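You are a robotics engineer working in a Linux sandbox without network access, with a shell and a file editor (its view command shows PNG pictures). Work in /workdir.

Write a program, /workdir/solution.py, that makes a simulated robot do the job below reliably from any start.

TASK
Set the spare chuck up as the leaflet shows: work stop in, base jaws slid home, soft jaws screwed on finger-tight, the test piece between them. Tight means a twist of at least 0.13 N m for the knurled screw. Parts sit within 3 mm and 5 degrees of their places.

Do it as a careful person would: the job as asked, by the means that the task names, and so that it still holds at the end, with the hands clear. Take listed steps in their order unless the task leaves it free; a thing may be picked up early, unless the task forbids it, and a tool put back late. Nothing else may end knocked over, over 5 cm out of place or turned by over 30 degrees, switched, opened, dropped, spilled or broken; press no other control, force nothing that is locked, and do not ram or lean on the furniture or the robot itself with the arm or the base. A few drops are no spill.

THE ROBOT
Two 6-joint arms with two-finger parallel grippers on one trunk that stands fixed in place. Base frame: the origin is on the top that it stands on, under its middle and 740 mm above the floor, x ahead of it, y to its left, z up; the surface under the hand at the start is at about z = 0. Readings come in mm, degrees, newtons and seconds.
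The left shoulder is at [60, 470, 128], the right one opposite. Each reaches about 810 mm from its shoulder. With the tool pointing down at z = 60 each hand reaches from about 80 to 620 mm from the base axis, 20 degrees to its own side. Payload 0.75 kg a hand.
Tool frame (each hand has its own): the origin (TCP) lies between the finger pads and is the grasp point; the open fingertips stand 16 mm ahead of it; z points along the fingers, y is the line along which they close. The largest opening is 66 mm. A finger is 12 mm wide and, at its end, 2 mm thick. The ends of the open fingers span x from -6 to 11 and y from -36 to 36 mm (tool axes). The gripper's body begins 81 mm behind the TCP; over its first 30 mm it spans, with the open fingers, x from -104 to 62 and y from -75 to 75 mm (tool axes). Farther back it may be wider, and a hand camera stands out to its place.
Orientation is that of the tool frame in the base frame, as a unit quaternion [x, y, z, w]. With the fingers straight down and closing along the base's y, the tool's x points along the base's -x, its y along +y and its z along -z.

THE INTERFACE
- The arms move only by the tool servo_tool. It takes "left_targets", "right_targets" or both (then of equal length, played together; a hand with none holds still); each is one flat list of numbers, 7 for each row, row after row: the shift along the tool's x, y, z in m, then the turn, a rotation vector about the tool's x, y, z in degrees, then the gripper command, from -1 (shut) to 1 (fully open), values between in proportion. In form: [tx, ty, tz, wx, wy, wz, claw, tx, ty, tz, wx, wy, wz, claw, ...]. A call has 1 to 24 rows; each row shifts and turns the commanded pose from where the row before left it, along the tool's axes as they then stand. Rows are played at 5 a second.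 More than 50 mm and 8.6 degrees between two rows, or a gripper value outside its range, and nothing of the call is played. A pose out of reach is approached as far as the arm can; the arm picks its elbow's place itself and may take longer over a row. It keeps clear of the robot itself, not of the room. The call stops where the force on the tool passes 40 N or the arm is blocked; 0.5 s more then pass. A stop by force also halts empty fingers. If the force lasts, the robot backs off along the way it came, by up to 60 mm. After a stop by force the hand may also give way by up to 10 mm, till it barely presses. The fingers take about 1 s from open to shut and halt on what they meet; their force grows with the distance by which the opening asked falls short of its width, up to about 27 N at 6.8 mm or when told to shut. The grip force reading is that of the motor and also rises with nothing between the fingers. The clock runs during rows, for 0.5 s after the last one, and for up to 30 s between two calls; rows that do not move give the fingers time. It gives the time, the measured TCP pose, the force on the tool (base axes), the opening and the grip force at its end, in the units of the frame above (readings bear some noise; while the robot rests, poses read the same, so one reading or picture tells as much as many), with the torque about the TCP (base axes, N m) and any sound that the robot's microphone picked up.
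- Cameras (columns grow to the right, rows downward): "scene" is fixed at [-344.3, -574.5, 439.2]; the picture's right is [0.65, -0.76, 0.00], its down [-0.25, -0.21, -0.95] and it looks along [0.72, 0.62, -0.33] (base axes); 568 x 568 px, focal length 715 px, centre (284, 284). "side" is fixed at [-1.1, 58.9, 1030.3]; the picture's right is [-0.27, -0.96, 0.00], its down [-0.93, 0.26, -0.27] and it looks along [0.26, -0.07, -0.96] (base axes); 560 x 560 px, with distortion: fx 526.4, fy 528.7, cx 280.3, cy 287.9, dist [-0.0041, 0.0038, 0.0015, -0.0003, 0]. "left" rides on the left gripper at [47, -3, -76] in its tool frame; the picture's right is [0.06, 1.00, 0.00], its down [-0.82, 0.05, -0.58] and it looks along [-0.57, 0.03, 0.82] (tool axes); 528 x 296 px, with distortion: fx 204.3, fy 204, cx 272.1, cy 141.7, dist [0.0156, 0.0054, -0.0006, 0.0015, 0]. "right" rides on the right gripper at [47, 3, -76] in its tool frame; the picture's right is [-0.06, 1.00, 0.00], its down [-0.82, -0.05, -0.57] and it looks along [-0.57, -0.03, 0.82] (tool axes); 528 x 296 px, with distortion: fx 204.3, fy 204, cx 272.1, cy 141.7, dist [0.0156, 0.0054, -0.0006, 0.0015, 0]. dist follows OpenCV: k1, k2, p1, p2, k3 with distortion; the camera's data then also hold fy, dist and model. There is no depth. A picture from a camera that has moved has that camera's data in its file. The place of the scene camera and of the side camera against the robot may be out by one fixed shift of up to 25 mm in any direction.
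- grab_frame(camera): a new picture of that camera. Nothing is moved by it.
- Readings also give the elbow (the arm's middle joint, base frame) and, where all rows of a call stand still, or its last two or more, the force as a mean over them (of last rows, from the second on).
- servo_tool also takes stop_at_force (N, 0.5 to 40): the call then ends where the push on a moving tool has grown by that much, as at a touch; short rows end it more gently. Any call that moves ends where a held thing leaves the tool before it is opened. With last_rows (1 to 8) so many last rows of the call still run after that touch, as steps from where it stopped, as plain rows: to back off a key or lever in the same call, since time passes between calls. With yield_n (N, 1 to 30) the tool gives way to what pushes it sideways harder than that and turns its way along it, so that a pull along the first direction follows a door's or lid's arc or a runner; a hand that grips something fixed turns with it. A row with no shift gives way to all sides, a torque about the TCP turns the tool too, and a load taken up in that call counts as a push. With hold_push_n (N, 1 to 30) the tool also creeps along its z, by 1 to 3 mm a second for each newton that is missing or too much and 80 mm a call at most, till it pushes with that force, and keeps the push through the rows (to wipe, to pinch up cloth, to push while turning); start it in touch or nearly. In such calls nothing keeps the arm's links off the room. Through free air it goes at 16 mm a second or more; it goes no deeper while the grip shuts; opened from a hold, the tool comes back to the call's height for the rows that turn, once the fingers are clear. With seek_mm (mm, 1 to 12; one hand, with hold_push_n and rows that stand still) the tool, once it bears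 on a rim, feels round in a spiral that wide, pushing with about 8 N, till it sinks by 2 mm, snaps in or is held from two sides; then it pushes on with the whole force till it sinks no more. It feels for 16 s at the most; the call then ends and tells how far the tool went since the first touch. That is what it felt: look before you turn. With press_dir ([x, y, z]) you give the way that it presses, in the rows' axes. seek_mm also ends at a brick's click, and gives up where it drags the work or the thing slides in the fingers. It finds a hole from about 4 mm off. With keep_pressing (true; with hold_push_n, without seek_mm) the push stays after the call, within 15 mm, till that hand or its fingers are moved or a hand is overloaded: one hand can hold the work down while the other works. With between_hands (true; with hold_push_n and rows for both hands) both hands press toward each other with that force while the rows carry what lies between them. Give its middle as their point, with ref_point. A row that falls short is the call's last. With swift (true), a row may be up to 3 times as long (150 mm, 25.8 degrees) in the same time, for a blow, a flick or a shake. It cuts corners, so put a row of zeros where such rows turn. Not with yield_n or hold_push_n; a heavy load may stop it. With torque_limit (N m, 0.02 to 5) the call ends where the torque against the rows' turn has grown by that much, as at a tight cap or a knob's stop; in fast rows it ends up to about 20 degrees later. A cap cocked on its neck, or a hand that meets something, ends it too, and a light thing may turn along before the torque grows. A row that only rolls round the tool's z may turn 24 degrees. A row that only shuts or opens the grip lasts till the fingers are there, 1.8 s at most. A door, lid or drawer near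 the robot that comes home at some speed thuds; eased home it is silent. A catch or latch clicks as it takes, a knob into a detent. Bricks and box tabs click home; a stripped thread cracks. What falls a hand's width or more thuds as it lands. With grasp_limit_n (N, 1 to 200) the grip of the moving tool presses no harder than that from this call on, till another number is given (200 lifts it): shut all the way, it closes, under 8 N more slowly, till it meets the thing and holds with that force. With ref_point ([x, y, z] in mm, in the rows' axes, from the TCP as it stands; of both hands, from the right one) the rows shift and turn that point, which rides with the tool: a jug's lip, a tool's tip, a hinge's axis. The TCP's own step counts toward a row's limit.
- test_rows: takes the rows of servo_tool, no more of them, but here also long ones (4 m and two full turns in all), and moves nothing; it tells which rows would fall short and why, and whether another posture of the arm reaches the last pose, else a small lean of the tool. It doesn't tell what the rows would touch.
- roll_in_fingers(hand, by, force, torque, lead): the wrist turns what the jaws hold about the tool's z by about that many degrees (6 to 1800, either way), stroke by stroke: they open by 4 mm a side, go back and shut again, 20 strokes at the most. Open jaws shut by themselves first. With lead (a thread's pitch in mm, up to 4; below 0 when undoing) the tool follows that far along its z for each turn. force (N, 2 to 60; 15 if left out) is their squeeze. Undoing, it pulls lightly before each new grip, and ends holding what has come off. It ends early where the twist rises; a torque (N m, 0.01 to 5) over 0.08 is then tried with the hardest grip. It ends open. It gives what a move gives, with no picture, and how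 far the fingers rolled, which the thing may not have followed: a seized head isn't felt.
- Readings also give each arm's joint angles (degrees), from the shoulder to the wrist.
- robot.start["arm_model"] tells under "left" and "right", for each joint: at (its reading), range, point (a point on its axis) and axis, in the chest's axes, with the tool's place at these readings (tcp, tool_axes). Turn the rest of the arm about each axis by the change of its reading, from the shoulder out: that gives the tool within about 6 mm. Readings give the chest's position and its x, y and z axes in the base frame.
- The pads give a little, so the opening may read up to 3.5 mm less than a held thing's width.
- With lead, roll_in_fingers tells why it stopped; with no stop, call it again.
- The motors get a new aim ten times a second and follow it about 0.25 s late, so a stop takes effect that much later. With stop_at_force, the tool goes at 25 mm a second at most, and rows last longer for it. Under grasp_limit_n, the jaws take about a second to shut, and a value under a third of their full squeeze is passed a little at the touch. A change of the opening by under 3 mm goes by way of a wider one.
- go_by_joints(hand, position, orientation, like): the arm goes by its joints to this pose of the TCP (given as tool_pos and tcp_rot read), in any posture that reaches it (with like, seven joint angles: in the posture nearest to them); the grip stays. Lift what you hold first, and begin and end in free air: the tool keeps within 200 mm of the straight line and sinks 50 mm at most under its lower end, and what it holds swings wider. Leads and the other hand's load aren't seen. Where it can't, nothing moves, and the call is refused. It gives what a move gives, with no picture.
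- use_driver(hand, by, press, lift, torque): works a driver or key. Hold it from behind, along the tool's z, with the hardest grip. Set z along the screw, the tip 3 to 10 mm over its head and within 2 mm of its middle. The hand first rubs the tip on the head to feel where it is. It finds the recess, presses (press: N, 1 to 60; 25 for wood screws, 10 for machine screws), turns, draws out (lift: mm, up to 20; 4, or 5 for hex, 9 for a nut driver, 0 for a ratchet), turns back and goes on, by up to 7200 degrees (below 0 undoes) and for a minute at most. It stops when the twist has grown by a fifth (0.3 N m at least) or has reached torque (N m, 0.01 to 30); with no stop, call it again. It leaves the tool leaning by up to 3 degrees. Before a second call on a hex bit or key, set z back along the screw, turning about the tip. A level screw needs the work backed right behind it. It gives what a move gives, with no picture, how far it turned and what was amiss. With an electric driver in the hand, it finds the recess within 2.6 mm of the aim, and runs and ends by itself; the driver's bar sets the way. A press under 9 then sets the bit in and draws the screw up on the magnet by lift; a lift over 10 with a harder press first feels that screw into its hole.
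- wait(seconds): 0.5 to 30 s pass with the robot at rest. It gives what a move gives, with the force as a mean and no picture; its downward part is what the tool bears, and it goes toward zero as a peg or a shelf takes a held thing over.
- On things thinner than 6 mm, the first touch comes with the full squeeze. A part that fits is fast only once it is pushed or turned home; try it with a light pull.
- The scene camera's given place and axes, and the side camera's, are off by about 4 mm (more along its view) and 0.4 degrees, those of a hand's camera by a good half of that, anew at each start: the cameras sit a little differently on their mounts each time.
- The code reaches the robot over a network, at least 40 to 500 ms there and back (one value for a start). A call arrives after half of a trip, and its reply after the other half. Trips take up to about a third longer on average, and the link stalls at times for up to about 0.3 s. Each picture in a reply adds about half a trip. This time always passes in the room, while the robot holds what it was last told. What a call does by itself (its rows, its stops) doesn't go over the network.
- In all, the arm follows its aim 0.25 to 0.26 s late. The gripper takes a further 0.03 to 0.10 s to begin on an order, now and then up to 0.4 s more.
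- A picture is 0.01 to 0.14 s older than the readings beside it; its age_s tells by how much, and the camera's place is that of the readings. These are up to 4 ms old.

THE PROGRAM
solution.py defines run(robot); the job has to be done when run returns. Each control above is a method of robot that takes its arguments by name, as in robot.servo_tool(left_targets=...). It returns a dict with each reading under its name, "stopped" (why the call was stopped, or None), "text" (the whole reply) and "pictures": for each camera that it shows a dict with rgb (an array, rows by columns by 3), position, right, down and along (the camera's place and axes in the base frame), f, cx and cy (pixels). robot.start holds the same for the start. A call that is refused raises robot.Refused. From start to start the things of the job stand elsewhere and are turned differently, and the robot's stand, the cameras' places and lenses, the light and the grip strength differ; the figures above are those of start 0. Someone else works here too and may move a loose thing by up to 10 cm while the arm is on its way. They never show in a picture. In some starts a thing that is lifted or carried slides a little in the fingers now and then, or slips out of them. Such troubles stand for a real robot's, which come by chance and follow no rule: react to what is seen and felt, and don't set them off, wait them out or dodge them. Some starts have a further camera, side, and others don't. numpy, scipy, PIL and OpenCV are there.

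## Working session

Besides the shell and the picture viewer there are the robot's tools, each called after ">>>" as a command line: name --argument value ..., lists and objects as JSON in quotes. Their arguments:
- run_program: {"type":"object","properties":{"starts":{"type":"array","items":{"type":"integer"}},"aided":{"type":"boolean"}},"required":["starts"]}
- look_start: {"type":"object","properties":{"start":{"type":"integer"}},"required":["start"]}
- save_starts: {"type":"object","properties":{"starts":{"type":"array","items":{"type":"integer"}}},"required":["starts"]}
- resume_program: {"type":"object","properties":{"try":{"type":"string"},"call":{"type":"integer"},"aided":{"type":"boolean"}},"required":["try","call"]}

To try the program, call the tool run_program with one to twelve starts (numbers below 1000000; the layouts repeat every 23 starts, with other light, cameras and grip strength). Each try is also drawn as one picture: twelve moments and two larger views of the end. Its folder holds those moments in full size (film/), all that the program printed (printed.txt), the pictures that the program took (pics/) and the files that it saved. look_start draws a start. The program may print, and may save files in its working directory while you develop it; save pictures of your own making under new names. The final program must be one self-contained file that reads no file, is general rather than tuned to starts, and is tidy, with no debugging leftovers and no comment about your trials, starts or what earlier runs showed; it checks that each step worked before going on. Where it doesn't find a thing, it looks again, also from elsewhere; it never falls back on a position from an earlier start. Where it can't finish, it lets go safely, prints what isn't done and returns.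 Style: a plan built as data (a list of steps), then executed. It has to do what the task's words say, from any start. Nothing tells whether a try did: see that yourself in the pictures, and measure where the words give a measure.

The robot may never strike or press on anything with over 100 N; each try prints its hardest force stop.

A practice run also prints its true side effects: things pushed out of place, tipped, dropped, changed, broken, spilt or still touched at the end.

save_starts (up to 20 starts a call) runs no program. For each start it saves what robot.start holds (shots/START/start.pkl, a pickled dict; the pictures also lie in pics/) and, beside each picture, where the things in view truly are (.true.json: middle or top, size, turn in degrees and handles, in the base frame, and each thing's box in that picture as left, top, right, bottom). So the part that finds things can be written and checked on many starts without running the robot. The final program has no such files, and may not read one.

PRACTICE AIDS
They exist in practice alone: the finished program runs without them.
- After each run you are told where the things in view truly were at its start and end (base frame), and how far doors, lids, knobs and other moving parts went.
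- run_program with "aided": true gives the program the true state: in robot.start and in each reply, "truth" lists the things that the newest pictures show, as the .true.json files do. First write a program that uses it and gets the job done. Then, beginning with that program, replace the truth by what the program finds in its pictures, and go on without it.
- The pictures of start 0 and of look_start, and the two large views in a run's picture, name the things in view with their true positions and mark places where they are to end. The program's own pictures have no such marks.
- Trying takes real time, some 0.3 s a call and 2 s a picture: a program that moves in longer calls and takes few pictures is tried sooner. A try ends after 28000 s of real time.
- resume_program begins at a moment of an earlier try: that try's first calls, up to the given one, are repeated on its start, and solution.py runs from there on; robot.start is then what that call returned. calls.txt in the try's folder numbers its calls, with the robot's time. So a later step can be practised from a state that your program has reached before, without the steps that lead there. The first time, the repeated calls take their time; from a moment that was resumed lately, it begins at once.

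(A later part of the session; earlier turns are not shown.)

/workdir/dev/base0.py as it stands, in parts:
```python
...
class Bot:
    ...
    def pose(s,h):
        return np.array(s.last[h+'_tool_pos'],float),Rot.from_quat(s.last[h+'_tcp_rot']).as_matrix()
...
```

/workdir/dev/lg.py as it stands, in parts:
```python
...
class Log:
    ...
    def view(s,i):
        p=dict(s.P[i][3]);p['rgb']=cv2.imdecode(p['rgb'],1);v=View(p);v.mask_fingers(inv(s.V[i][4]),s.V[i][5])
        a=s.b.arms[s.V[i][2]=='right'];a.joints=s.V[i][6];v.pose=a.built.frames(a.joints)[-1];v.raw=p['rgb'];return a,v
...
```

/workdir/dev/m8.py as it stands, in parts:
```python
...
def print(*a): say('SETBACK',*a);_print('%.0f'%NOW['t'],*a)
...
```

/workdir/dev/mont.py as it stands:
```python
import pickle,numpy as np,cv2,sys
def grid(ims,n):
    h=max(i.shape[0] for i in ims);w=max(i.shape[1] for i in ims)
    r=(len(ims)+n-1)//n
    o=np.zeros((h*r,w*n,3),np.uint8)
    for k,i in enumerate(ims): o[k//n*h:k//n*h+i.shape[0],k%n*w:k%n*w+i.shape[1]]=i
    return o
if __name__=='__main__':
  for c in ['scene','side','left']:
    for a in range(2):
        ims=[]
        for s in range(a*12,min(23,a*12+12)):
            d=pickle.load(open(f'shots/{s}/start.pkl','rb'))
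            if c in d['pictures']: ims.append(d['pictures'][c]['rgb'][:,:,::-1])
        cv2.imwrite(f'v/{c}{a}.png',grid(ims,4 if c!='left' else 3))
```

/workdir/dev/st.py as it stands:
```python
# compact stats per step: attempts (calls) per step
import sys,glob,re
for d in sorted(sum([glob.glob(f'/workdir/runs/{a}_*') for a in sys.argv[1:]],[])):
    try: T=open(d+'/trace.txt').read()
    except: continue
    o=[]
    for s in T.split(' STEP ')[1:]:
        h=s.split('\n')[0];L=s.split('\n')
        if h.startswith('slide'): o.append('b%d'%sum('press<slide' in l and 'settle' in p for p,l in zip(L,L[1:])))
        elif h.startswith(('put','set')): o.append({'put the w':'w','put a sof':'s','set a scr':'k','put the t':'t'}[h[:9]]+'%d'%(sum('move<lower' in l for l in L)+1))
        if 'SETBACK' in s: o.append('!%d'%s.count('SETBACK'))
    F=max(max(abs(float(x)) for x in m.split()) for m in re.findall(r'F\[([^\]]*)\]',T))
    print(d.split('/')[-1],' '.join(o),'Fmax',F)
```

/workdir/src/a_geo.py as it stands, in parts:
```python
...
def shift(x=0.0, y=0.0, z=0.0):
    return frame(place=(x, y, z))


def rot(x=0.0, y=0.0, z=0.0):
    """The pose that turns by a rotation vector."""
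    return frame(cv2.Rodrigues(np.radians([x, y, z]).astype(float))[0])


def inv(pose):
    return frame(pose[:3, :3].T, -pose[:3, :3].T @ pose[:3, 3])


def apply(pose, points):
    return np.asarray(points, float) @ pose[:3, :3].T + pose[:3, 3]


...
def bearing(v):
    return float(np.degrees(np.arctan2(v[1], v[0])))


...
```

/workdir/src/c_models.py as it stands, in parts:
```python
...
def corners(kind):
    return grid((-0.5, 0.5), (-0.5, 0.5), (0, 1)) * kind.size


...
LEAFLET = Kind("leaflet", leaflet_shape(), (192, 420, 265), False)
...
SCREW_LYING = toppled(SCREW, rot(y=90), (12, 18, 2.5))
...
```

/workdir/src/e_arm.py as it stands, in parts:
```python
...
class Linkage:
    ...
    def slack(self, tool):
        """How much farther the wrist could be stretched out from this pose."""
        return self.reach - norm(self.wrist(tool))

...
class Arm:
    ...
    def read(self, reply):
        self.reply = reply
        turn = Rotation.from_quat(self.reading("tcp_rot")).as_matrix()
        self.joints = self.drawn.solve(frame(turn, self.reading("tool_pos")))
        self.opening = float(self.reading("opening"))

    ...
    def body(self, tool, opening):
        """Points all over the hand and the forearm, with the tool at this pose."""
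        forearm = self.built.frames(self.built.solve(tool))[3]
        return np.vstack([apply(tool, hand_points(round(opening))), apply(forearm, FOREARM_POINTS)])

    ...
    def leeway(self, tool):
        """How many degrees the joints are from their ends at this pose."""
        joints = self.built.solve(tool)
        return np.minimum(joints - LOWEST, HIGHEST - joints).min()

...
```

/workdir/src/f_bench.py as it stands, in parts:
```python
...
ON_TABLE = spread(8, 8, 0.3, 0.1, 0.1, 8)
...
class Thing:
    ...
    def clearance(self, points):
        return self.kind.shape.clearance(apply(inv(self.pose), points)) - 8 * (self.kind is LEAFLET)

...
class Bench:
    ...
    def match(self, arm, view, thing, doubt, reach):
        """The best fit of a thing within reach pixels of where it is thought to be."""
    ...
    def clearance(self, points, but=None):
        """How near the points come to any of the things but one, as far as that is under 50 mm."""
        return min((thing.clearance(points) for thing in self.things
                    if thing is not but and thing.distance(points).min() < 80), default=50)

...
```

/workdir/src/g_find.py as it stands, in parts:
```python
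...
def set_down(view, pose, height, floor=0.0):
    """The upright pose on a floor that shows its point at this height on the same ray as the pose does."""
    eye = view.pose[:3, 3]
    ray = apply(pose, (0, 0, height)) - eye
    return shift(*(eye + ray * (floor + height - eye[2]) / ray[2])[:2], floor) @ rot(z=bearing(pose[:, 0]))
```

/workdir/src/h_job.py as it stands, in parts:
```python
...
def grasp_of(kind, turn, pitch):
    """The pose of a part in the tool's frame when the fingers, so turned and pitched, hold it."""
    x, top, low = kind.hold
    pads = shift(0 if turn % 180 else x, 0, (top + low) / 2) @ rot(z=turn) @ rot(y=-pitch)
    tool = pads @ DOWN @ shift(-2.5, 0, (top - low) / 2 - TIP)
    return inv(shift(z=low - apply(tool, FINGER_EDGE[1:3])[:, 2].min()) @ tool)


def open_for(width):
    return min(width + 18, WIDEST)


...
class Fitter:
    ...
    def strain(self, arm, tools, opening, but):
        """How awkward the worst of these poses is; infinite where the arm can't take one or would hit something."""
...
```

>>> run_program --starts '[39,41,45,46,47,48,49,50,51,52,53,54]' --aided true

```text
start 39: the program ran to its end; ended at 1073 s after 596 calls; force stops 0; side effects: none; picture: runs/029_start39/film.png
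truly, at the start (base frame, mm): work stop middle [422.0, 237.0, 17.0], turned 128.0 degrees; base jaw middle [255.0, 213.0, 21.0], turned 149.0 degrees; soft jaw middle [201.0, -163.0, 15.0], turned 178.0 degrees; base jaw middle [289.0, 274.0, 21.0], turned -160.0 degrees; soft jaw middle [301.0, -136.0, 15.0], turned -150.0 degrees; base jaw middle [285.0, 365.0, 21.0], turned -175.0 degrees; soft jaw middle [256.0, -275.0, 15.0], turned -3.0 degrees; test piece middle [436.0, 336.0, 24.0], turned -79.0 degrees; knurled screw middle [379.0, -114.0, 25.0], turned -64.0 degrees; knurled screw middle [401.0, -159.0, 25.0], turned -64.0 degrees; knurled screw middle [424.0, -204.0, 25.0], turned -64.0 degrees; screw holder middle [401.0, -159.0, 12.0], turned -64.0 degrees; leaflet middle [569.0, 50.0, 133.0], turned -90.0 degrees; parts bin middle [535.0, -440.0, 63.0], turned -90.0 degrees
truly, at the end (base frame, mm): work stop middle [285.0, 50.0, 69.0], turned 131.0 degrees; base jaw middle [224.0, 50.0, 69.0], turned 180.0 degrees; soft jaw middle [314.0, 101.0, 97.0], turned 59.0 degrees; base jaw middle [316.0, 103.0, 69.0], turned 59.0 degrees; soft jaw middle [227.0, 50.0, 97.0], turned 180.0 degrees; base jaw middle [316.0, -3.0, 69.0], turned -60.0 degrees; soft jaw middle [314.0, 0.0, 97.0], turned -61.0 degrees; test piece middle [285.0, 50.0, 110.0], turned -113.0 degrees; knurled screw middle [221.0, 50.0, 97.0], turned 15.0 degrees; knurled screw middle [317.0, 105.0, 97.0], turned -164.0 degrees; knurled screw middle [317.0, -5.0, 97.0], turned 60.0 degrees; parts bin middle [535.0, -440.0, 63.0], turned -90.0 degrees; screw holder middle [401.0, -159.0, 12.0], turned -63.0 degrees; g clamp middle [595.0, 490.0, 13.0], turned -80.0 degrees
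398 put a soft jaw on (slot 3): the soft jaw has slipped from the fingers

start 41: the program ran to its end; ended at 1013 s after 552 calls; force stops 0; side effects: none; picture: runs/029_start41/film.png
truly, at the start (base frame, mm): work stop middle [316.0, 266.0, 17.0], turned 106.0 degrees; base jaw middle [169.0, 192.0, 21.0], turned -169.0 degrees; soft jaw middle [154.0, -145.0, 15.0], turned 1.0 degrees; base jaw middle [117.0, 262.0, 21.0], turned 147.0 degrees; soft jaw middle [140.0, -207.0, 15.0], turned -164.0 degrees; base jaw middle [234.0, 282.0, 21.0], turned 164.0 degrees; soft jaw middle [240.0, -143.0, 15.0], turned -38.0 degrees; test piece middle [380.0, 345.0, 24.0], turned -69.0 degrees; knurled screw middle [325.0, -180.0, 25.0], turned -82.0 degrees; knurled screw middle [333.0, -230.0, 25.0], turned -82.0 degrees; knurled screw middle [340.0, -279.0, 25.0], turned -82.0 degrees; screw holder middle [333.0, -230.0, 12.0], turned -82.0 degrees; parts bin middle [485.0, -440.0, 63.0], turned -90.0 degrees; g clamp middle [545.0, 490.0, 13.0], turned -80.0 degrees; leaflet middle [508.0, 28.0, 133.0], turned -86.0 degrees
truly, at the end (base frame, mm): work stop middle [235.0, 50.0, 69.0], turned 105.0 degrees; base jaw middle [174.0, 50.0, 69.0], turned 180.0 degrees; soft jaw middle [264.0, 100.0, 97.0], turned 58.0 degrees; base jaw middle [265.0, -3.0, 69.0], turned -60.0 degrees; soft jaw middle [264.0, -1.0, 97.0], turned -60.0 degrees; base jaw middle [265.0, 102.0, 69.0], turned 59.0 degrees; soft jaw middle [176.0, 51.0, 97.0], turned 179.0 degrees; test piece middle [234.0, 50.0, 110.0], turned -96.0 degrees; knurled screw middle [171.0, 50.0, 97.0], turned 1.0 degrees; knurled screw middle [267.0, 105.0, 97.0], turned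 -150.0 degrees; knurled screw middle [267.0, -5.0, 97.0], turned 60.0 degrees; screw holder middle [333.0, -229.0, 12.0], turned -81.0 degrees; parts bin middle [485.0, -440.0, 63.0], turned -90.0 degrees; g clamp middle [545.0, 490.0, 13.0], turned -80.0 degrees

start 45: the program ran to its end; ended at 1200 s after 454 calls; force stops 0; side effects: none; picture: runs/029_start45/film.png
truly, at the start (base frame, mm): work stop middle [434.0, 222.0, 17.0], turned -33.0 degrees; base jaw middle [210.0, 142.0, 21.0], turned -116.0 degrees; soft jaw middle [177.0, 4.0, 15.0], turned 111.0 degrees; base jaw middle [335.0, 290.0, 21.0], turned -179.0 degrees; soft jaw middle [202.0, -119.0, 15.0], turned 107.0 degrees; base jaw middle [209.0, 354.0, 21.0], turned 164.0 degrees; soft jaw middle [291.0, -144.0, 15.0], turned -18.0 degrees; test piece middle [478.0, 361.0, 24.0], turned -118.0 degrees; knurled screw middle [414.0, -162.0, 25.0], turned -80.0 degrees; knurled screw middle [423.0, -211.0, 25.0], turned -80.0 degrees; knurled screw middle [432.0, -261.0, 25.0], turned -80.0 degrees; screw holder middle [423.0, -211.0, 12.0], turned -80.0 degrees; leaflet middle [608.0, 55.0, 133.0], turned -93.0 degrees; parts bin middle [585.0, -440.0, 63.0], turned -90.0 degrees
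truly, at the end (base frame, mm): work stop middle [335.0, 50.0, 69.0], turned -33.0 degrees; base jaw middle [275.0, 50.0, 69.0], turned 180.0 degrees; soft jaw middle [278.0, 50.0, 97.0], turned 179.0 degrees; base jaw middle [365.0, 102.0, 69.0], turned 60.0 degrees; soft jaw middle [365.0, 0.0, 97.0], turned -60.0 degrees; base jaw middle [365.0, -2.0, 69.0], turned -60.0 degrees; soft jaw middle [363.0, 100.0, 97.0], turned 60.0 degrees; test piece middle [478.0, 361.0, 24.0], turned -118.0 degrees; knurled screw middle [494.0, -38.0, 9.0], turned 177.0 degrees; knurled screw middle [423.0, -211.0, 25.0], turned -80.0 degrees; knurled screw middle [432.0, -261.0, 25.0], turned -80.0 degrees; screw holder middle [423.0, -211.0, 12.0], turned -80.0 degrees; leaflet middle [608.0, 55.0, 133.0], turned -93.0 degrees; parts bin middle [585.0, -440.0, 63.0], turned -90.0 degrees
465 set a screw in (slot 1): the knurled screw has slipped from the fingers
571 set a screw in (slot 1): the knurled screw has slipped from the fingers
627 set a screw in (slot 1): no hand can bring the knurled screw to its place
651 set a screw in (slot 1): no hand can bring the knurled screw to its place
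845 set a screw in (slot 1): the knurled screw isn't where it was
1042 set a screw in (slot 1): no hand can take the knurled screw
1194 set a screw in (slot 1): the knurled screw isn't where it was
1200 GAVE UP at 8

start 46: the program ran to its end; ended at 1035 s after 604 calls; force stops 0; side effects: none; picture: runs/029_start46/film.png
truly, at the start (base frame, mm): work stop middle [418.0, 185.0, 17.0], turned -116.0 degrees; base jaw middle [218.0, 205.0, 21.0], turned -159.0 degrees; soft jaw middle [186.0, -137.0, 15.0], turned -27.0 degrees; base jaw middle [217.0, 273.0, 21.0], turned 140.0 degrees; soft jaw middle [282.0, -127.0, 15.0], turned -6.0 degrees; base jaw middle [330.0, 320.0, 21.0], turned 170.0 degrees; soft jaw middle [252.0, -280.0, 15.0], turned -1.0 degrees; test piece middle [361.0, 384.0, 24.0], turned -95.0 degrees; knurled screw middle [377.0, -195.0, 25.0], turned -93.0 degrees; knurled screw middle [374.0, -245.0, 25.0], turned -93.0 degrees; knurled screw middle [372.0, -294.0, 25.0], turned -93.0 degrees; screw holder middle [374.0, -245.0, 12.0], turned -93.0 degrees; parts bin middle [535.0, -440.0, 63.0], turned -90.0 degrees; leaflet middle [570.0, 34.0, 133.0], turned -90.0 degrees
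truly, at the end (base frame, mm): work stop middle [284.0, 50.0, 69.0], turned -134.0 degrees; base jaw middle [224.0, 50.0, 69.0], turned 180.0 degrees; soft jaw middle [314.0, 100.0, 97.0], turned 59.0 degrees; base jaw middle [315.0, 103.0, 69.0], turned 59.0 degrees; soft jaw middle [227.0, 50.0, 97.0], turned 180.0 degrees; base jaw middle [316.0, -2.0, 69.0], turned -60.0 degrees; soft jaw middle [314.0, 0.0, 97.0], turned -60.0 degrees; test piece middle [285.0, 50.0, 110.0], turned -120.0 degrees; knurled screw middle [221.0, 50.0, 97.0], turned 93.0 degrees; knurled screw middle [317.0, 105.0, 97.0], turned 168.0 degrees; knurled screw middle [317.0, -5.0, 97.0], turned 34.0 degrees; screw holder middle [374.0, -245.0, 12.0], turned -93.0 degrees; parts bin middle [535.0, -440.0, 63.0], turned -90.0 degrees; g clamp middle [595.0, 490.0, 13.0], turned -80.0 degrees

start 47: the program ran to its end; ended at 941 s after 534 calls; force stops 0; side effects: none; picture: runs/029_start47/film.png
truly, at the start (base frame, mm): work stop middle [271.0, 212.0, 17.0], turned -116.0 degrees; base jaw middle [171.0, 241.0, 21.0], turned 176.0 degrees; soft jaw middle [120.0, -106.0, 15.0], turned -88.0 degrees; base jaw middle [67.0, 229.0, 21.0], turned 150.0 degrees; soft jaw middle [177.0, -178.0, 15.0], turned -5.0 degrees; base jaw middle [139.0, 313.0, 21.0], turned 2.0 degrees; soft jaw middle [197.0, -302.0, 15.0], turned -87.0 degrees; test piece middle [319.0, 350.0, 24.0], turned -88.0 degrees; knurled screw middle [252.0, -104.0, 25.0], turned -87.0 degrees; knurled screw middle [254.0, -154.0, 25.0], turned -87.0 degrees; knurled screw middle [257.0, -204.0, 25.0], turned -87.0 degrees; leaflet middle [446.0, 35.0, 133.0], turned -85.0 degrees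; parts bin middle [435.0, -440.0, 63.0], turned -90.0 degrees; screw holder middle [254.0, -154.0, 12.0], turned -87.0 degrees
truly, at the end (base frame, mm): work stop middle [185.0, 50.0, 69.0], turned -116.0 degrees; base jaw middle [124.0, 50.0, 69.0], turned 180.0 degrees; soft jaw middle [127.0, 50.0, 97.0], turned 180.0 degrees; base jaw middle [215.0, 103.0, 69.0], turned 59.0 degrees; soft jaw middle [214.0, 100.0, 97.0], turned 58.0 degrees; base jaw middle [216.0, -2.0, 69.0], turned -60.0 degrees; soft jaw middle [214.0, 0.0, 97.0], turned -60.0 degrees; test piece middle [185.0, 50.0, 110.0], turned -113.0 degrees; knurled screw middle [121.0, 50.0, 97.0], turned -76.0 degrees; knurled screw middle [217.0, 105.0, 97.0], turned -180.0 degrees; knurled screw middle [217.0, -5.0, 97.0], turned 47.0 degrees; parts bin middle [435.0, -440.0, 63.0], turned -90.0 degrees; screw holder middle [254.0, -155.0, 12.0], turned -87.0 degrees; g clamp middle [495.0, 490.0, 13.0], turned -80.0 degrees; leaflet middle [446.0, 35.0, 133.0], turned -85.0 degrees

start 48: the program ran to its end; ended at 935 s after 540 calls; force stops 0; side effects: none; picture: runs/029_start48/film.png
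truly, at the start (base frame, mm): work stop middle [425.0, 243.0, 17.0], turned -91.0 degrees; base jaw middle [227.0, 250.0, 21.0], turned 30.0 degrees; soft jaw middle [212.0, -62.0, 15.0], turned -1.0 degrees; base jaw middle [313.0, 259.0, 21.0], turned 178.0 degrees; soft jaw middle [307.0, -137.0, 15.0], turned -4.0 degrees; base jaw middle [297.0, 310.0, 21.0], turned 178.0 degrees; soft jaw middle [295.0, -204.0, 15.0], turned 8.0 degrees; test piece middle [363.0, 436.0, 24.0], turned -81.0 degrees; knurled screw middle [434.0, -87.0, 25.0], turned -92.0 degrees; knurled screw middle [432.0, -137.0, 25.0], turned -92.0 degrees; knurled screw middle [430.0, -187.0, 25.0], turned -92.0 degrees; screw holder middle [432.0, -137.0, 12.0], turned -92.0 degrees; parts bin middle [535.0, -390.0, 63.0], turned -90.0 degrees; leaflet middle [569.0, 108.0, 133.0], turned -90.0 degrees
truly, at the end (base frame, mm): work stop middle [285.0, 100.0, 69.0], turned -92.0 degrees; base jaw middle [224.0, 100.0, 69.0], turned -180.0 degrees; soft jaw middle [226.0, 101.0, 97.0], turned -180.0 degrees; base jaw middle [315.0, 152.0, 69.0], turned 59.0 degrees; soft jaw middle [314.0, 150.0, 97.0], turned 59.0 degrees; base jaw middle [315.0, 48.0, 69.0], turned -60.0 degrees; soft jaw middle [314.0, 50.0, 97.0], turned -60.0 degrees; test piece middle [285.0, 100.0, 110.0], turned -125.0 degrees; knurled screw middle [221.0, 100.0, 97.0], turned 66.0 degrees; knurled screw middle [317.0, 155.0, 97.0], turned 166.0 degrees; knurled screw middle [317.0, 45.0, 97.0], turned -178.0 degrees; parts bin middle [535.0, -390.0, 63.0], turned -90.0 degrees; screw holder middle [432.0, -137.0, 12.0], turned -92.0 degrees; g clamp middle [595.0, 540.0, 13.0], turned -80.0 degrees; leaflet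 middle [569.0, 108.0, 133.0], turned -90.0 degrees

start 49: the program ran to its end; ended at 1010 s after 504 calls; force stops 0; side effects: none; picture: runs/029_start49/film.png
truly, at the start (base frame, mm): work stop middle [363.0, 277.0, 17.0], turned 25.0 degrees; base jaw middle [334.0, 206.0, 21.0], turned -14.0 degrees; soft jaw middle [266.0, -105.0, 15.0], turned -13.0 degrees; base jaw middle [161.0, 196.0, 21.0], turned 179.0 degrees; soft jaw middle [162.0, -99.0, 15.0], turned 25.0 degrees; base jaw middle [262.0, 311.0, 21.0], turned 167.0 degrees; soft jaw middle [218.0, -284.0, 15.0], turned 114.0 degrees; test piece middle [269.0, 407.0, 24.0], turned -79.0 degrees; knurled screw middle [410.0, -172.0, 25.0], turned -109.0 degrees; knurled screw middle [394.0, -219.0, 25.0], turned -109.0 degrees; knurled screw middle [377.0, -266.0, 25.0], turned -109.0 degrees; leaflet middle [566.0, -5.0, 133.0], turned -89.0 degrees; screw holder middle [394.0, -219.0, 12.0], turned -109.0 degrees; parts bin middle [535.0, -440.0, 63.0], turned -90.0 degrees
truly, at the end (base frame, mm): work stop middle [285.0, 50.0, 69.0], turned -4.0 degrees; base jaw middle [224.0, 50.0, 69.0], turned 180.0 degrees; soft jaw middle [226.0, 50.0, 97.0], turned 179.0 degrees; base jaw middle [315.0, 102.0, 69.0], turned 60.0 degrees; soft jaw middle [314.0, 100.0, 97.0], turned 60.0 degrees; base jaw middle [315.0, -2.0, 69.0], turned -60.0 degrees; soft jaw middle [314.0, 0.0, 97.0], turned -61.0 degrees; test piece middle [285.0, 50.0, 110.0], turned -128.0 degrees; knurled screw middle [221.0, 50.0, 97.0], turned 94.0 degrees; knurled screw middle [317.0, 105.0, 97.0], turned 137.0 degrees; knurled screw middle [317.0, -5.0, 97.0], turned 34.0 degrees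; screw holder middle [394.0, -219.0, 12.0], turned -109.0 degrees; parts bin middle [535.0, -440.0, 63.0], turned -90.0 degrees; g clamp middle [595.0, 490.0, 13.0], turned -80.0 degrees

start 50: the program ran to its end; ended at 1206 s after 544 calls; force stops 0; side effects: none; picture: runs/029_start50/film.png
truly, at the start (base frame, mm): work stop middle [451.0, 185.0, 17.0], turned -104.0 degrees; base jaw middle [360.0, 175.0, 21.0], turned 176.0 degrees; soft jaw middle [251.0, -169.0, 15.0], turned 7.0 degrees; base jaw middle [222.0, 257.0, 21.0], turned -53.0 degrees; soft jaw middle [222.0, -254.0, 15.0], turned 12.0 degrees; base jaw middle [342.0, 312.0, 21.0], turned -82.0 degrees; soft jaw middle [308.0, -290.0, 15.0], turned 27.0 degrees; test piece middle [412.0, 269.0, 24.0], turned -64.0 degrees; knurled screw middle [458.0, -152.0, 25.0], turned -117.0 degrees; knurled screw middle [436.0, -196.0, 25.0], turned -117.0 degrees; knurled screw middle [413.0, -241.0, 25.0], turned -117.0 degrees; screw holder middle [436.0, -196.0, 12.0], turned -117.0 degrees; leaflet middle [610.0, -5.0, 133.0], turned -93.0 degrees
truly, at the end (base frame, mm): work stop middle [335.0, 0.0, 69.0], turned -105.0 degrees; base jaw middle [274.0, 0.0, 69.0], turned 179.0 degrees; soft jaw middle [277.0, 0.0, 97.0], turned 179.0 degrees; base jaw middle [365.0, 52.0, 69.0], turned 60.0 degrees; soft jaw middle [364.0, 50.0, 97.0], turned 59.0 degrees; base jaw middle [366.0, -53.0, 69.0], turned -60.0 degrees; soft jaw middle [364.0, -50.0, 97.0], turned -61.0 degrees; test piece middle [334.0, 0.0, 110.0], turned -92.0 degrees; knurled screw middle [271.0, 0.0, 97.0], turned -124.0 degrees; knurled screw middle [367.0, 55.0, 97.0], turned 165.0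 degrees; knurled screw middle [367.0, -55.0, 97.0], turned 31.0 degrees; screw holder middle [436.0, -196.0, 12.0], turned -117.0 degrees; parts bin middle [585.0, -490.0, 63.0], turned -90.0 degrees; g clamp middle [645.0, 440.0, 13.0], turned -80.0 degrees

start 51: the program ran to its end; ended at 1050 s after 516 calls; force stops 0; side effects: none; picture: runs/029_start51/film.png
truly, at the start (base frame, mm): work stop middle [364.0, 206.0, 17.0], turned 93.0 degrees; base jaw middle [189.0, 169.0, 21.0], turned 25.0 degrees; soft jaw middle [149.0, -158.0, 15.0], turned -3.0 degrees; base jaw middle [290.0, 200.0, 21.0], turned -161.0 degrees; soft jaw middle [165.0, -219.0, 15.0], turned -11.0 degrees; base jaw middle [296.0, 322.0, 21.0], turned 52.0 degrees; soft jaw middle [314.0, -321.0, 15.0], turned -147.0 degrees; test piece middle [386.0, 317.0, 24.0], turned -80.0 degrees; knurled screw middle [329.0, -150.0, 25.0], turned -67.0 degrees; knurled screw middle [349.0, -196.0, 25.0], turned -67.0 degrees; knurled screw middle [369.0, -242.0, 25.0], turned -67.0 degrees; g clamp middle [545.0, 440.0, 13.0], turned -80.0 degrees; screw holder middle [349.0, -196.0, 12.0], turned -67.0 degrees; parts bin middle [485.0, -490.0, 63.0], turned -90.0 degrees; leaflet middle [519.0, 12.0, 133.0], turned -90.0 degrees
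truly, at the end (base frame, mm): work stop middle [235.0, 0.0, 69.0], turned 99.0 degrees; base jaw middle [174.0, 0.0, 69.0], turned 180.0 degrees; soft jaw middle [177.0, 0.0, 97.0], turned 180.0 degrees; base jaw middle [265.0, 52.0, 69.0], turned 59.0 degrees; soft jaw middle [264.0, 50.0, 97.0], turned 59.0 degrees; base jaw middle [266.0, -53.0, 69.0], turned -60.0 degrees; soft jaw middle [264.0, -50.0, 97.0], turned -60.0 degrees; test piece middle [235.0, 0.0, 110.0], turned -113.0 degrees; knurled screw middle [171.0, 0.0, 97.0], turned 167.0 degrees; knurled screw middle [267.0, 55.0, 97.0], turned -163.0 degrees; knurled screw middle [267.0, -55.0, 97.0], turned 62.0 degrees; parts bin middle [485.0, -490.0, 63.0], turned -90.0 degrees; screw holder middle [349.0, -196.0, 12.0], turned -67.0 degrees; g clamp middle [545.0, 440.0, 13.0], turned -80.0 degrees

start 52: the program ran to its end; ended at 922 s after 513 calls; force stops 0; side effects: none; picture: runs/029_start52/film.png
truly, at the start (base frame, mm): work stop middle [267.0, 248.0, 17.0], turned -86.0 degrees; base jaw middle [157.0, 277.0, 21.0], turned -162.0 degrees; soft jaw middle [95.0, -45.0, 15.0], turned 142.0 degrees; base jaw middle [65.0, 261.0, 21.0], turned -151.0 degrees; soft jaw middle [195.0, -65.0, 15.0], turned -53.0 degrees; base jaw middle [207.0, 384.0, 21.0], turned 176.0 degrees; soft jaw middle [158.0, -199.0, 15.0], turned -13.0 degrees; test piece middle [292.0, 367.0, 24.0], turned -114.0 degrees; knurled screw middle [300.0, -111.0, 25.0], turned -83.0 degrees; knurled screw middle [306.0, -160.0, 25.0], turned -83.0 degrees; knurled screw middle [312.0, -210.0, 25.0], turned -83.0 degrees; leaflet middle [464.0, 90.0, 133.0], turned -90.0 degrees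; screw holder middle [306.0, -160.0, 12.0], turned -83.0 degrees; parts bin middle [435.0, -390.0, 63.0], turned -90.0 degrees
truly, at the end (base frame, mm): work stop middle [185.0, 101.0, 69.0], turned -83.0 degrees; base jaw middle [124.0, 100.0, 69.0], turned -180.0 degrees; soft jaw middle [214.0, 151.0, 97.0], turned 59.0 degrees; base jaw middle [216.0, 153.0, 69.0], turned 59.0 degrees; soft jaw middle [127.0, 100.0, 97.0], turned -179.0 degrees; base jaw middle [215.0, 48.0, 69.0], turned -60.0 degrees; soft jaw middle [214.0, 50.0, 97.0], turned -61.0 degrees; test piece middle [185.0, 100.0, 110.0], turned -139.0 degrees; knurled screw middle [121.0, 100.0, 97.0], turned 133.0 degrees; knurled screw middle [217.0, 155.0, 97.0], turned -164.0 degrees; knurled screw middle [217.0, 46.0, 97.0], turned 47.0 degrees; parts bin middle [435.0, -390.0, 63.0], turned -90.0 degrees; screw holder middle [306.0, -160.0, 12.0], turned -83.0 degrees; g clamp middle [495.0, 540.0, 13.0], turned -80.0 degrees; leaflet middle [464.0, 90.0, 133.0], turned -90.0 degrees

start 53: the program ran to its end; ended at 1011 s after 565 calls; force stops 0; side effects: none; picture: runs/029_start53/film.png
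truly, at the start (base frame, mm): work stop middle [411.0, 146.0, 17.0], turned -127.0 degrees; base jaw middle [299.0, 159.0, 21.0], turned 164.0 degrees; soft jaw middle [279.0, -169.0, 15.0], turned -65.0 degrees; base jaw middle [148.0, 221.0, 21.0], turned -144.0 degrees; soft jaw middle [168.0, -152.0, 15.0], turned -15.0 degrees; base jaw middle [340.0, 238.0, 21.0], turned 38.0 degrees; soft jaw middle [207.0, -290.0, 15.0], turned -18.0 degrees; test piece middle [433.0, 325.0, 24.0], turned -100.0 degrees; knurled screw middle [386.0, -160.0, 25.0], turned -81.0 degrees; knurled screw middle [394.0, -209.0, 25.0], turned -81.0 degrees; knurled screw middle [401.0, -258.0, 25.0], turned -81.0 degrees; screw holder middle [394.0, -209.0, 12.0], turned -81.0 degrees; g clamp middle [595.0, 440.0, 13.0], turned -80.0 degrees; parts bin middle [535.0, -490.0, 63.0], turned -90.0 degrees; leaflet middle [569.0, 0.0, 133.0], turned -90.0 degrees
truly, at the end (base frame, mm): work stop middle [285.0, 0.0, 69.0], turned -126.0 degrees; base jaw middle [224.0, 0.0, 69.0], turned 180.0 degrees; soft jaw middle [227.0, 1.0, 97.0], turned 180.0 degrees; base jaw middle [316.0, -53.0, 69.0], turned -60.0 degrees; soft jaw middle [314.0, 50.0, 97.0], turned 60.0 degrees; base jaw middle [315.0, 52.0, 69.0], turned 60.0 degrees; soft jaw middle [314.0, -50.0, 97.0], turned -60.0 degrees; test piece middle [284.0, 0.0, 110.0], turned -135.0 degrees; knurled screw middle [221.0, 0.0, 97.0], turned -14.0 degrees; knurled screw middle [316.0, 55.0, 97.0], turned 152.0 degrees; knurled screw middle [317.0, -55.0, 97.0], turned 40.0 degrees; screw holder middle [392.0, -211.0, 12.0], turned -81.0 degrees; parts bin middle [535.0, -490.0, 63.0], turned -90.0 degrees; g clamp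 middle [595.0, 440.0, 13.0], turned -80.0 degrees
979 bring the jaw up to the test piece (slot 2): the fingers didn't shut on the part

start 54: the program ran to its end; ended at 1098 s after 601 calls; force stops 0; side effects: none; picture: runs/029_start54/film.png
truly, at the start (base frame, mm): work stop middle [442.0, 285.0, 17.0], turned -98.0 degrees; base jaw middle [247.0, 270.0, 21.0], turned 164.0 degrees; soft jaw middle [241.0, -76.0, 15.0], turned 7.0 degrees; base jaw middle [335.0, 316.0, 21.0], turned -151.0 degrees; soft jaw middle [351.0, -67.0, 15.0], turned -33.0 degrees; base jaw middle [241.0, 429.0, 21.0], turned 172.0 degrees; soft jaw middle [279.0, -157.0, 15.0], turned -25.0 degrees; test piece middle [455.0, 400.0, 24.0], turned -66.0 degrees; knurled screw middle [426.0, -142.0, 25.0], turned -82.0 degrees; knurled screw middle [433.0, -192.0, 25.0], turned -82.0 degrees; knurled screw middle [439.0, -241.0, 25.0], turned -82.0 degrees; leaflet middle [595.0, 77.0, 133.0], turned -86.0 degrees; screw holder middle [433.0, -192.0, 12.0], turned -82.0 degrees; parts bin middle [585.0, -390.0, 63.0], turned -90.0 degrees
truly, at the end (base frame, mm): work stop middle [335.0, 100.0, 69.0], turned -98.0 degrees; base jaw middle [275.0, 100.0, 69.0], turned -180.0 degrees; soft jaw middle [364.0, 151.0, 97.0], turned 60.0 degrees; base jaw middle [365.0, 153.0, 69.0], turned 59.0 degrees; soft jaw middle [277.0, 100.0, 97.0], turned -180.0 degrees; base jaw middle [365.0, 48.0, 69.0], turned -61.0 degrees; soft jaw middle [364.0, 50.0, 97.0], turned -61.0 degrees; test piece middle [335.0, 100.0, 110.0], turned -113.0 degrees; knurled screw middle [272.0, 100.0, 97.0], turned -178.0 degrees; knurled screw middle [367.0, 156.0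, 97.0], turned -150.0 degrees; knurled screw middle [367.0, 45.0, 97.0], turned -135.0 degrees; screw holder middle [431.0, -192.0, 12.0], turned -83.0 degrees; parts bin middle [585.0, -390.0, 63.0], turned -90.0 degrees
346 slide a base jaw home (slot 3): the base jaw doesn't sit in its place
```

```bash
cd /workdir; python3 dev/st.py 029; awk '/STEP set a screw in \(slot 1\)/{f=1} f' runs/029_start45/trace.txt | grep -v "travel" | cut -c1-210 | head -70
```

```text
029_start39 w1 b2 b2 b1 s1 s1 s1 !1 k1 k1 k1 t3 Fmax 15.0
029_start41 w1 b1 b1 b1 s1 s1 s1 k1 k1 k1 t2 Fmax 15.0
029_start45 w1 b1 b1 b1 s1 s1 s1 k1 !8 Fmax 15.0
029_start46 w1 b1 b1 b1 s1 s1 s4 k1 k1 k1 t1 Fmax 16.0
029_start47 w1 b1 b1 b2 s1 s1 s1 k1 k1 k1 t2 Fmax 14.0
029_start48 w1 b1 b1 b1 s1 s1 s1 k1 k1 k1 t2 Fmax 13.0
029_start49 w1 b1 b1 b1 s1 s1 s1 k1 k1 k1 t1 Fmax 15.0
029_start50 w1 b2 b1 b1 s1 s1 s1 k1 k1 k1 t1 Fmax 15.0
029_start51 w1 b1 b1 b1 s1 s1 s1 k1 k1 k1 t1 Fmax 15.0
029_start52 w1 b1 b1 b4 s1 s1 s1 k1 k1 k1 t2 Fmax 18.0
029_start53 w1 b1 b1 b1 s1 s1 s1 k1 k1 k1 t3 !1 Fmax 16.0
029_start54 w1 b1 b1 b1 !1 s1 s2 s1 k1 k1 k1 t5 Fmax 16.0
441 STEP set a screw in (slot 1)
441 PLAN knurled screw [18 18 41] right pitch 10 cost 10 slack 32 [45 32 79 -10 75 127] [70 39 51 -8 82 40] cpu 0.3
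455   pic 50 look chuck 0.00/0.00 0 [0.0 0.0 0.0 0.0 0.0 0.0]
455   pic 50 measure knurled screw 0.97/0.91 120 [-0.9 1.1 0.6 -0.0 0.1 -0.0]
457 202  move<settle 6 r [421.4 -164.9 48.8] o36.0 F[1 1 2]  
458 203  move<settle 2 r [420.7 -164.2 48.4] o36.0 F[-0 1 1]  
459 204  move<settle 2 r [420.5 -164.3 48.0] o36.0 F[0 0 2]  
460 205  grip<shut_on 1 r [420.6 -164.4 47.8] o16.5 F[0 0 7]  
462 206  move<pick 5 r [141.8 -211.4 -52.7]t0.0 o16.5 F[-0 -1 -2]  
465 SETBACK set a screw in (slot 1): the knurled screw has slipped from the fingers
466 209  ease<recover 1 l [274.9 396.3 230.2] o66.0 F[1 0 1]  
467 210  grip<recover 1 l [274.6 395.6 230.1] o66.0 F[-0 1 1]  
468 211  move<recover 2 l [273.4 394.1 229.1] o66.0 F[2 -1 1]  
469 212  ease<recover 1 r [387.7 -76.1 154.8] o0.0 F[-1 1 -0]  
470 213  grip<recover 1 r [387.7 -76.1 154.9] o8.1 F[0 -0 -1]  
471 214  move<recover 2 r [387.8 -75.8 155.1] o8.1 F[0 1 -1]  
545 SURVEY pics 51 59 missing [] cpu 45
545 PLAN knurled screw [40 18 18] right pitch 10 cost 48 slack 27 [49 49 51 -6 83 136] [89 59 48 -78 100 -71] cpu 0.4
560   pic 60 look chuck 0.00/0.00 0 [0.0 0.0 0.0 0.0 0.0 0.0]
560   pic 60 measure knurled screw 0.87/0.79 175 [1.1 -2.2 -3.3 -2.5 4.4 -2.1]
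562 238  move<settle 3 r [442.6 -69.2 70.8] o35.7 F[-5 -6 -1]  
564 239  move<settle 8 r [442.9 -68.9 20.5] o35.7 F[-1 0 1]  
565 240  move<settle 2 r [444.0 -67.9 23.2] o35.7 F[5 7 -0]  
566 241  grip<shut_on 1 r [443.9 -68.1 23.3] o16.5 F[5 6 -1]  
568 242  move<pick 5 r [167.4 -148.7 -46.7]t89.8 o16.5 F[-0 -0 -2]  
571 SETBACK set a screw in (slot 1): the knurled screw has slipped from the fingers
572 245  ease<recover 1 l [275.4 394.7 226.3] o66.0 F[-1 0 2]  
573 246  grip<recover 1 l [275.3 394.6 226.1] o66.0 F[-1 1 1]  
574 247  move<recover 2 l [274.2 391.2 224.5] o66.0 F[0 -1 2]  
574 248  ease<recover 1 r [434.0 -61.4 113.6] o0.0 F[-3 -4 -2]  
576 249  grip<recover 1 r [434.0 -62.0 111.1] o8.1 F[1 0 -0]  
577 250  move<recover 2 r [434.0 -62.0 111.3] o8.1 F[-2 -3 -2]  
627 SURVEY pics 61 67 missing [] cpu 30
627 SETBACK set a screw in (slot 1): no hand can bring the knurled screw to its place
643 266  ease<recover 1 l [273.2 389.2 221.6] o66.0 F[-0 1 1]  
644 267  grip<recover 1 l [273.2 389.0 221.6] o66.0 F[0 1 0]  
645 268  move<recover 2 l [272.5 387.5 219.7] o66.0 F[2 -0 1]  
646 269  ease<recover 1 r [269.6 -300.8 210.9] o66.0 F[-2 -2 -2]  
647 270  grip<recover 1 r [269.3 -300.1 211.1] o66.0 F[-2 -2 -2]  
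648 271  move<recover 2 r [269.4 -300.0 211.2] o66.0 F[0 -0 -1]  
651 SURVEY pics 68 68 missing [] cpu 3
651 SETBACK set a screw in (slot 1): no hand can bring the knurled screw to its place
667 274  ease<recover 1 l [272.0 385.9 218.4] o66.0 F[1 -0 1]  
668 275  grip<recover 1 l [271.9 385.9 218.3] o66.0 F[0 -1 1]  
669 276  move<recover 2 l [271.4 384.3 217.2] o66.0 F[1 -0 2]  
670 277  ease<recover 1 r [426.7 -106.9 128.1] o66.0 F[3 2 0]  
670 278  grip<recover 1 r [426.8 -106.9 128.1] o66.0 F[3 3 0]  
671 279  move<recover 2 r [427.2 -107.0 128.3] o66.0 F[-2 -2 -2]  
830 SURVEY pics 69 93 missing [] cpu 89
830 PLAN knurled screw [40 18 18] right pitch 10 cost 40 slack 27 [46 22 96 -8 54 34] [89 59 48 -78 100 -71] cpu 0.7
843   pic 94 look chuck 0.00/0.00 0 [0.0 0.0 0.0 0.0 0.0 0.0]
843   pic 94 measure knurled screw 0.26/0.15 52 [1.5 0.5 0.3 0.0 0.0 -4.2]
845 337  move<measure 3 r [401.5 -153.7 91.0] o36.0 F[-0 -1 -3]  
845   pic 95 look chuck 0.00/0.00 0 [0.0 0.0 0.0 0.0 0.0 0.0]
845   pic 95 measure knurled screw 0.27/0.20 53 [2.6 0.2 0.4 0.0 -0.0 -4.3]
845 SETBACK set a screw in (slot 1): the knurled screw isn't where it was
846 339  ease<recover 1 l [281.2 398.1 230.3] o66.0 F[3 0 1]  
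847 340  grip<recover 1 l [281.1 398.1 230.2] o66.0 F[2 -0 1]  
848 341  move<recover 2 l [280.5 397.6 229.9] o66.0 F[2 -1 1]  
849 342  ease<recover 1 r [402.4 -153.4 92.7] o36.0 F[2 1 0]  
850 343  grip<recover 1 r [402.4 -153.4 92.6] o44.1 F[1 1 -0]  
851 344  move<recover 3 r [402.0 -153.2 110.2] o44.1 F[0 1 -2]  
1007 SURVEY pics 96 120 missing [] cpu 85
1007 PLAN knurled screw [40 18 18] left pitch 20 cost 50 slack 248 [-61 10 107 -5 43 34] [-71 12 120 -11 31 32] cpu 0.1
1042   pic 121 look chuck 0.97/0.85 58 [0.3 0.6 -0.2 0.0 -0.0 0.1]
1042   pic 121 measure knurled screw 0.56/0.36 71 [-2.3 3.1 2.0 -0.3 -4.7 -11.6]
1042 SETBACK set a screw in (slot 1): no hand can take the knurled screw
1043 400  ease<recover 1 l [273.1 63.1 124.4] o57.9 F[-1 2 -2]  
1044 401  grip<recover 1 l [274.0 63.2 124.9] o66.0 F[-1 1 -0]  
1046 402  move<recover 4 l [275.6 62.8 154.8] o66.0 F[-0 -0 -2]  
```

```bash
cd /workdir && cat dev/lg.py; sed -n '/^Kind/,$p' src/c_models.py | tail -75; python3 dev/ov.py 029s45 1 2 61 67 68 121
```

```text
# helpers for offline work on logged runs
import sys,glob,pickle,types,cv2,time
exec(''.join(open(f).read() for f in sorted(glob.glob('/workdir/src/*.py'))))
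cv2.setNumThreads(1);np.set_printoptions(precision=1,suppress=True,linewidth=200)
for _i,_k in enumerate(TOPPLED): globals()['TOPPLED%d'%_i]=_k
class U(pickle.Unpickler):
    def persistent_load(s,k): return None if k=='robot' else globals().get(k)
class Log:
    def __init__(s,run,state=2):
        s.dir=run if '/' in run else '/workdir/runs/'+run.replace('s','_start');s.name=s.dir.split('/')[-1].replace('_start','s')
        s.job,_=U(open(glob.glob(f'{s.dir}/state_{state}_*')[0],'rb')).load();s.b=s.job.bench;s.job.fitter.__dict__.setdefault("failed",[])
        s.EV=pickle.load(open(f'{s.dir}/ev.pkl','rb'));s.P={e[1]:e for e in s.EV if e[0]=='pic'};s.V={e[1]:e for e in s.EV if e[0]=='view'}
        c=[t['centre'] for e in s.P.values() for t in e[4] or [] if t['name']=='parts bin']
        s.off=s.b.chuck.pose@shift(250-c[0][0],-490-c[0][1]) if c else np.eye(4)   # truth frame -> my frame
    def view(s,i):
        p=dict(s.P[i][3]);p['rgb']=cv2.imdecode(p['rgb'],1);v=View(p);v.mask_fingers(inv(s.V[i][4]),s.V[i][5])
        a=s.b.arms[s.V[i][2]=='right'];a.joints=s.V[i][6];v.pose=a.built.frames(a.joints)[-1];v.raw=p['rgb'];return a,v
    def truth(s,name,i=None):
        return [t for k,e in s.P.items() if i in(None,k) for t in e[4] or [] if name in t['name']]
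def kn(k): return next(n for n,v in globals().items() if v is k and n not in('_k','k'))
def ds(t): return f'{kn(t.kind)} {t.pose[:3,3].round()} {bearing(t.pose[:,0]):.0f}'
Kind = namedtuple("Kind", "name shape size round hold twins righted", defaults=[None, (0,), None])
CHUCK = Kind("chuck", chuck_shape(), (160, 160, CHUCK_TOP), True)
LEAFLET = Kind("leaflet", leaflet_shape(), (192, 420, 265), False)
MAST = Kind("mast", column_shape((50, 38), (36, 55), (32, 90), (20, 400)), (100, 100, 400), True)
HOLDER = Kind("screw holder", holder_shape(), (150, 40, HOLDER_TOP), False)
STOP = Kind("work stop", stop_shape(), (48, 48, STOP_TOP), True, (0, STOP_TOP, 21.5))
BASE = Kind("base jaw", base_shape(), (62, 20, BASE_TOP + PINS), False, (0, BASE_TOP, 24), (0, 180))
SOFT = Kind("soft jaw", soft_shape(), (63, 24, SOFT_TOP), False, (-9, SOFT_LOW + 4, 3))
SCREW = Kind("knurled screw", screw_shape(), (18, 18, SCREW_TOP), True, (0, SCREW_TOP, 22.5))
RING = Kind("test piece", ring_shape(), (53, 53, RING_TOP), True, (0, RING_TOP, 30))
STANDING = [STOP, BASE, SOFT, HOLDER, RING]
STOP_LYING = toppled(STOP, rot(y=76), (6, 32, 18), (0, 90, 180, 270))
BASE_ON_END = toppled(BASE, rot(y=90), (-3, 38, 24))
SOFT_ON_END = toppled(SOFT, rot(y=-90), (4.5, 34, 24))
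SCREW_LYING = toppled(SCREW, rot(y=90), (12, 18, 2.5))
TOPPLED = [STOP_LYING, BASE_ON_END, SOFT_ON_END, SCREW_LYING,
           toppled(RING, rot(y=90), (4, 34, 18), (0, 90, 180, 270)),
           # on a side
           toppled(BASE_ON_END, rot(y=90) @ rot(z=90) @ shift(2.9), (3, 20, 3)),
           *[toppled(SOFT_ON_END, rot(y=90) @ rot(z=side), (-17, 22, 5)) for side in (90, -90)],
           # upside down; a kind without a hold is one that drops the rest of the way when it is let go
           toppled(toppled(STOP_LYING, rot(y=12)), rot(y=92), (0, 15, 2.5))._replace(round=True),
           toppled(toppled(SOFT_ON_END, rot(y=-22)), rot(y=-88), (14, 28, 14)),
           toppled(SCREW_LYING, rot(y=90), (0, 20, 6))._replace(round=True)]
STOCK = {STOP.name: 1, BASE.name: 3, SOFT.name: 3, HOLDER.name: 1, SCREW.name: 3, RING.name: 1}
```

View /workdir/v/a.png

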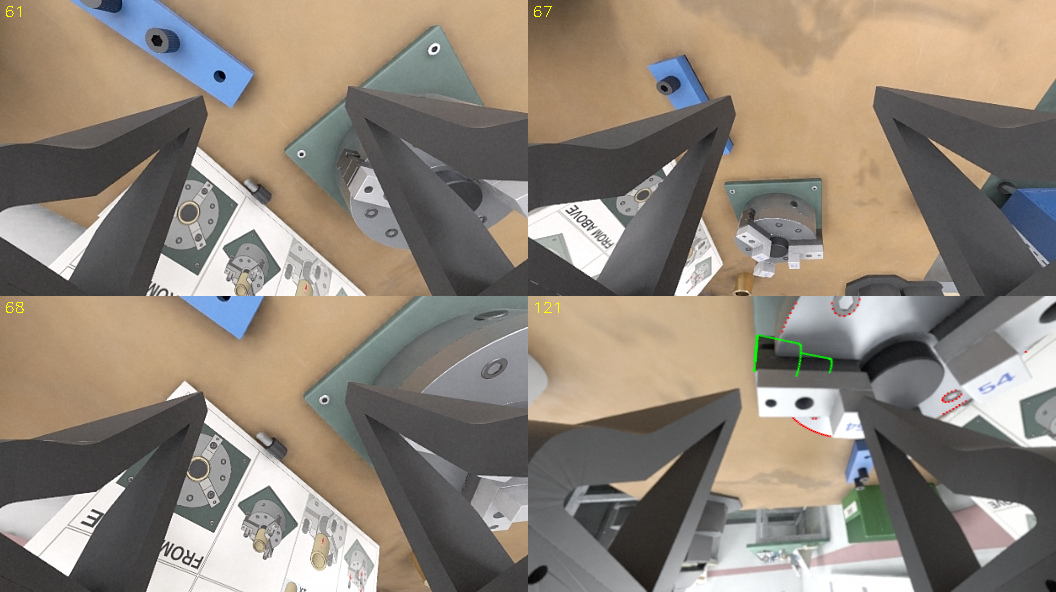

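```bash
cd /workdir && cat > dev/q16.py <<'EOF'
exec(open('/workdir/dev/lg.py').read())
L=Log('029s45',8);b=L.b;F=L.job.fitter
leaf=[t for t in b.things if t.kind is LEAFLET][0];print('leaflet',(inv(L.off)@leaf.pose)[:2,3],bearing((inv(L.off)@leaf.pose)[:,0]))
a,v=L.view(68)
best=None
for t in range(0,360,15):
    th=Thing(SCREW_LYING,L.off@shift(494,-38)@rot(z=t));f=b.match(a,v,th,ON_TABLE,8)
    if best is None or f.share>best.share: best=f
th.pose=set_down(v,v.pose@best.pose,18);print(best.share,(inv(L.off)@th.pose)[:3,3],bearing(th.pose[:,0]))
b.things.append(th)
print('screw-leaflet',leaf.clearance(apply(th.pose,corners(th.kind)))+8)
for arm in b.arms:
  for turn in (0,90,180,270):
    for pitch in (0,20,-20,40):
        g=grasp_of(th.kind,turn,pitch);T=th.pose@inv(g);w=th.kind.size[turn%180==0];p=arm.body(T,open_for(w))
        if arm.built.slack(T)>-10: print(arm.side,turn,pitch,'slack %.0f leeway %.0f leaf %.1f room %.1f strain %.0f'%(arm.built.slack(T),arm.leeway(T),leaf.clearance(p),b.clearance(p,th),F.strain(arm,[T],open_for(w),th)))
EOF
python3 dev/q16.py; grep -n "def leaflet_shape" -A14 src/c_models.py; grep -n "def hand_points" -B3 -A14 src/c_models.py
```

```text
leaflet [607.7  55.2] -3.162153566856221
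0.6847826086956522 [493.3 -37.2   0. ] 86.95588918152224
screw-leaflet 5.120414743674445
left 180 40 slack 27 leeway 13 leaf -9.5 room -9.5 strain inf
left 270 40 slack 15 leeway 9 leaf -0.5 room -0.7 strain inf
right 0 20 slack 24 leeway 15 leaf -9.4 room -9.4 strain inf
right 0 40 slack 69 leeway 23 leaf -9.5 room -9.5 strain inf
right 90 -20 slack 30 leeway 17 leaf -3.3 room -4.8 strain inf
right 180 -20 slack 27 leeway 16 leaf -9.5 room -9.5 strain inf
right 270 20 slack 26 leeway 16 leaf -0.3 room -0.3 strain inf
right 270 40 slack 66 leeway 23 leaf -0.5 room -0.7 strain inf
106:def leaflet_shape():
107-    shape = Shape(5.0, bevel=1.0)
108-    face = shift(-96, 0, 1) @ rot(y=28)
109-    board = Shape(5.0)
110-    board.lines([(0, -210, 0), (0, -210, 297), (0, 210, 297), (0, 210, 0)], True)
111-    board.block(0, 3, -210, 210, 0, 297)
112-    shape.add(board, face)
113-    shape.block(-94, 96, -210, 210, 0, 2)
114-    return shape
115-
116-
117-def finger_points(points, side, opening):
118-    return (points + (0, opening / 2, 0)) * (1, side, 1)
119-
120-
133-
134-
135-@cache
136:def hand_points(opening):
137-    """Points all over the fingers and the hand's body, in the tool's frame."""
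138-    points = [grid(np.linspace(-30, 30, 4), np.linspace(-70, 70, 9), -66),
139-              grid(np.linspace(-34, 34, 5), np.linspace(-78, 78, 11), (-79, -95, -111)),
140-              grid((45, 62), (-14, 14), (-68, -90)),
141-              grid(np.linspace(-104, -44, 5), (-27, -9, 9, 27), (-81, -130)),
142-              grid((-35, 0, 35), (-35, 0, 35), (-130, -165, -200))]
143-    for up in (0, 5, 10, 16, 24, 34, 46, 60):
144-        level = grid(np.linspace(-1 - 0.35 * up, 8.7 + 0.2 * up, 3), np.linspace(0, 2 + 0.44 * up, 3), 16.8 - up)
145-        points += [finger_points(level, side, opening) for side in (-1, 1)]
146-    return np.vstack(points)
147-
148-
149-def corners(kind):
150-    return grid((-0.5, 0.5), (-0.5, 0.5), (0, 1)) * kind.size
```

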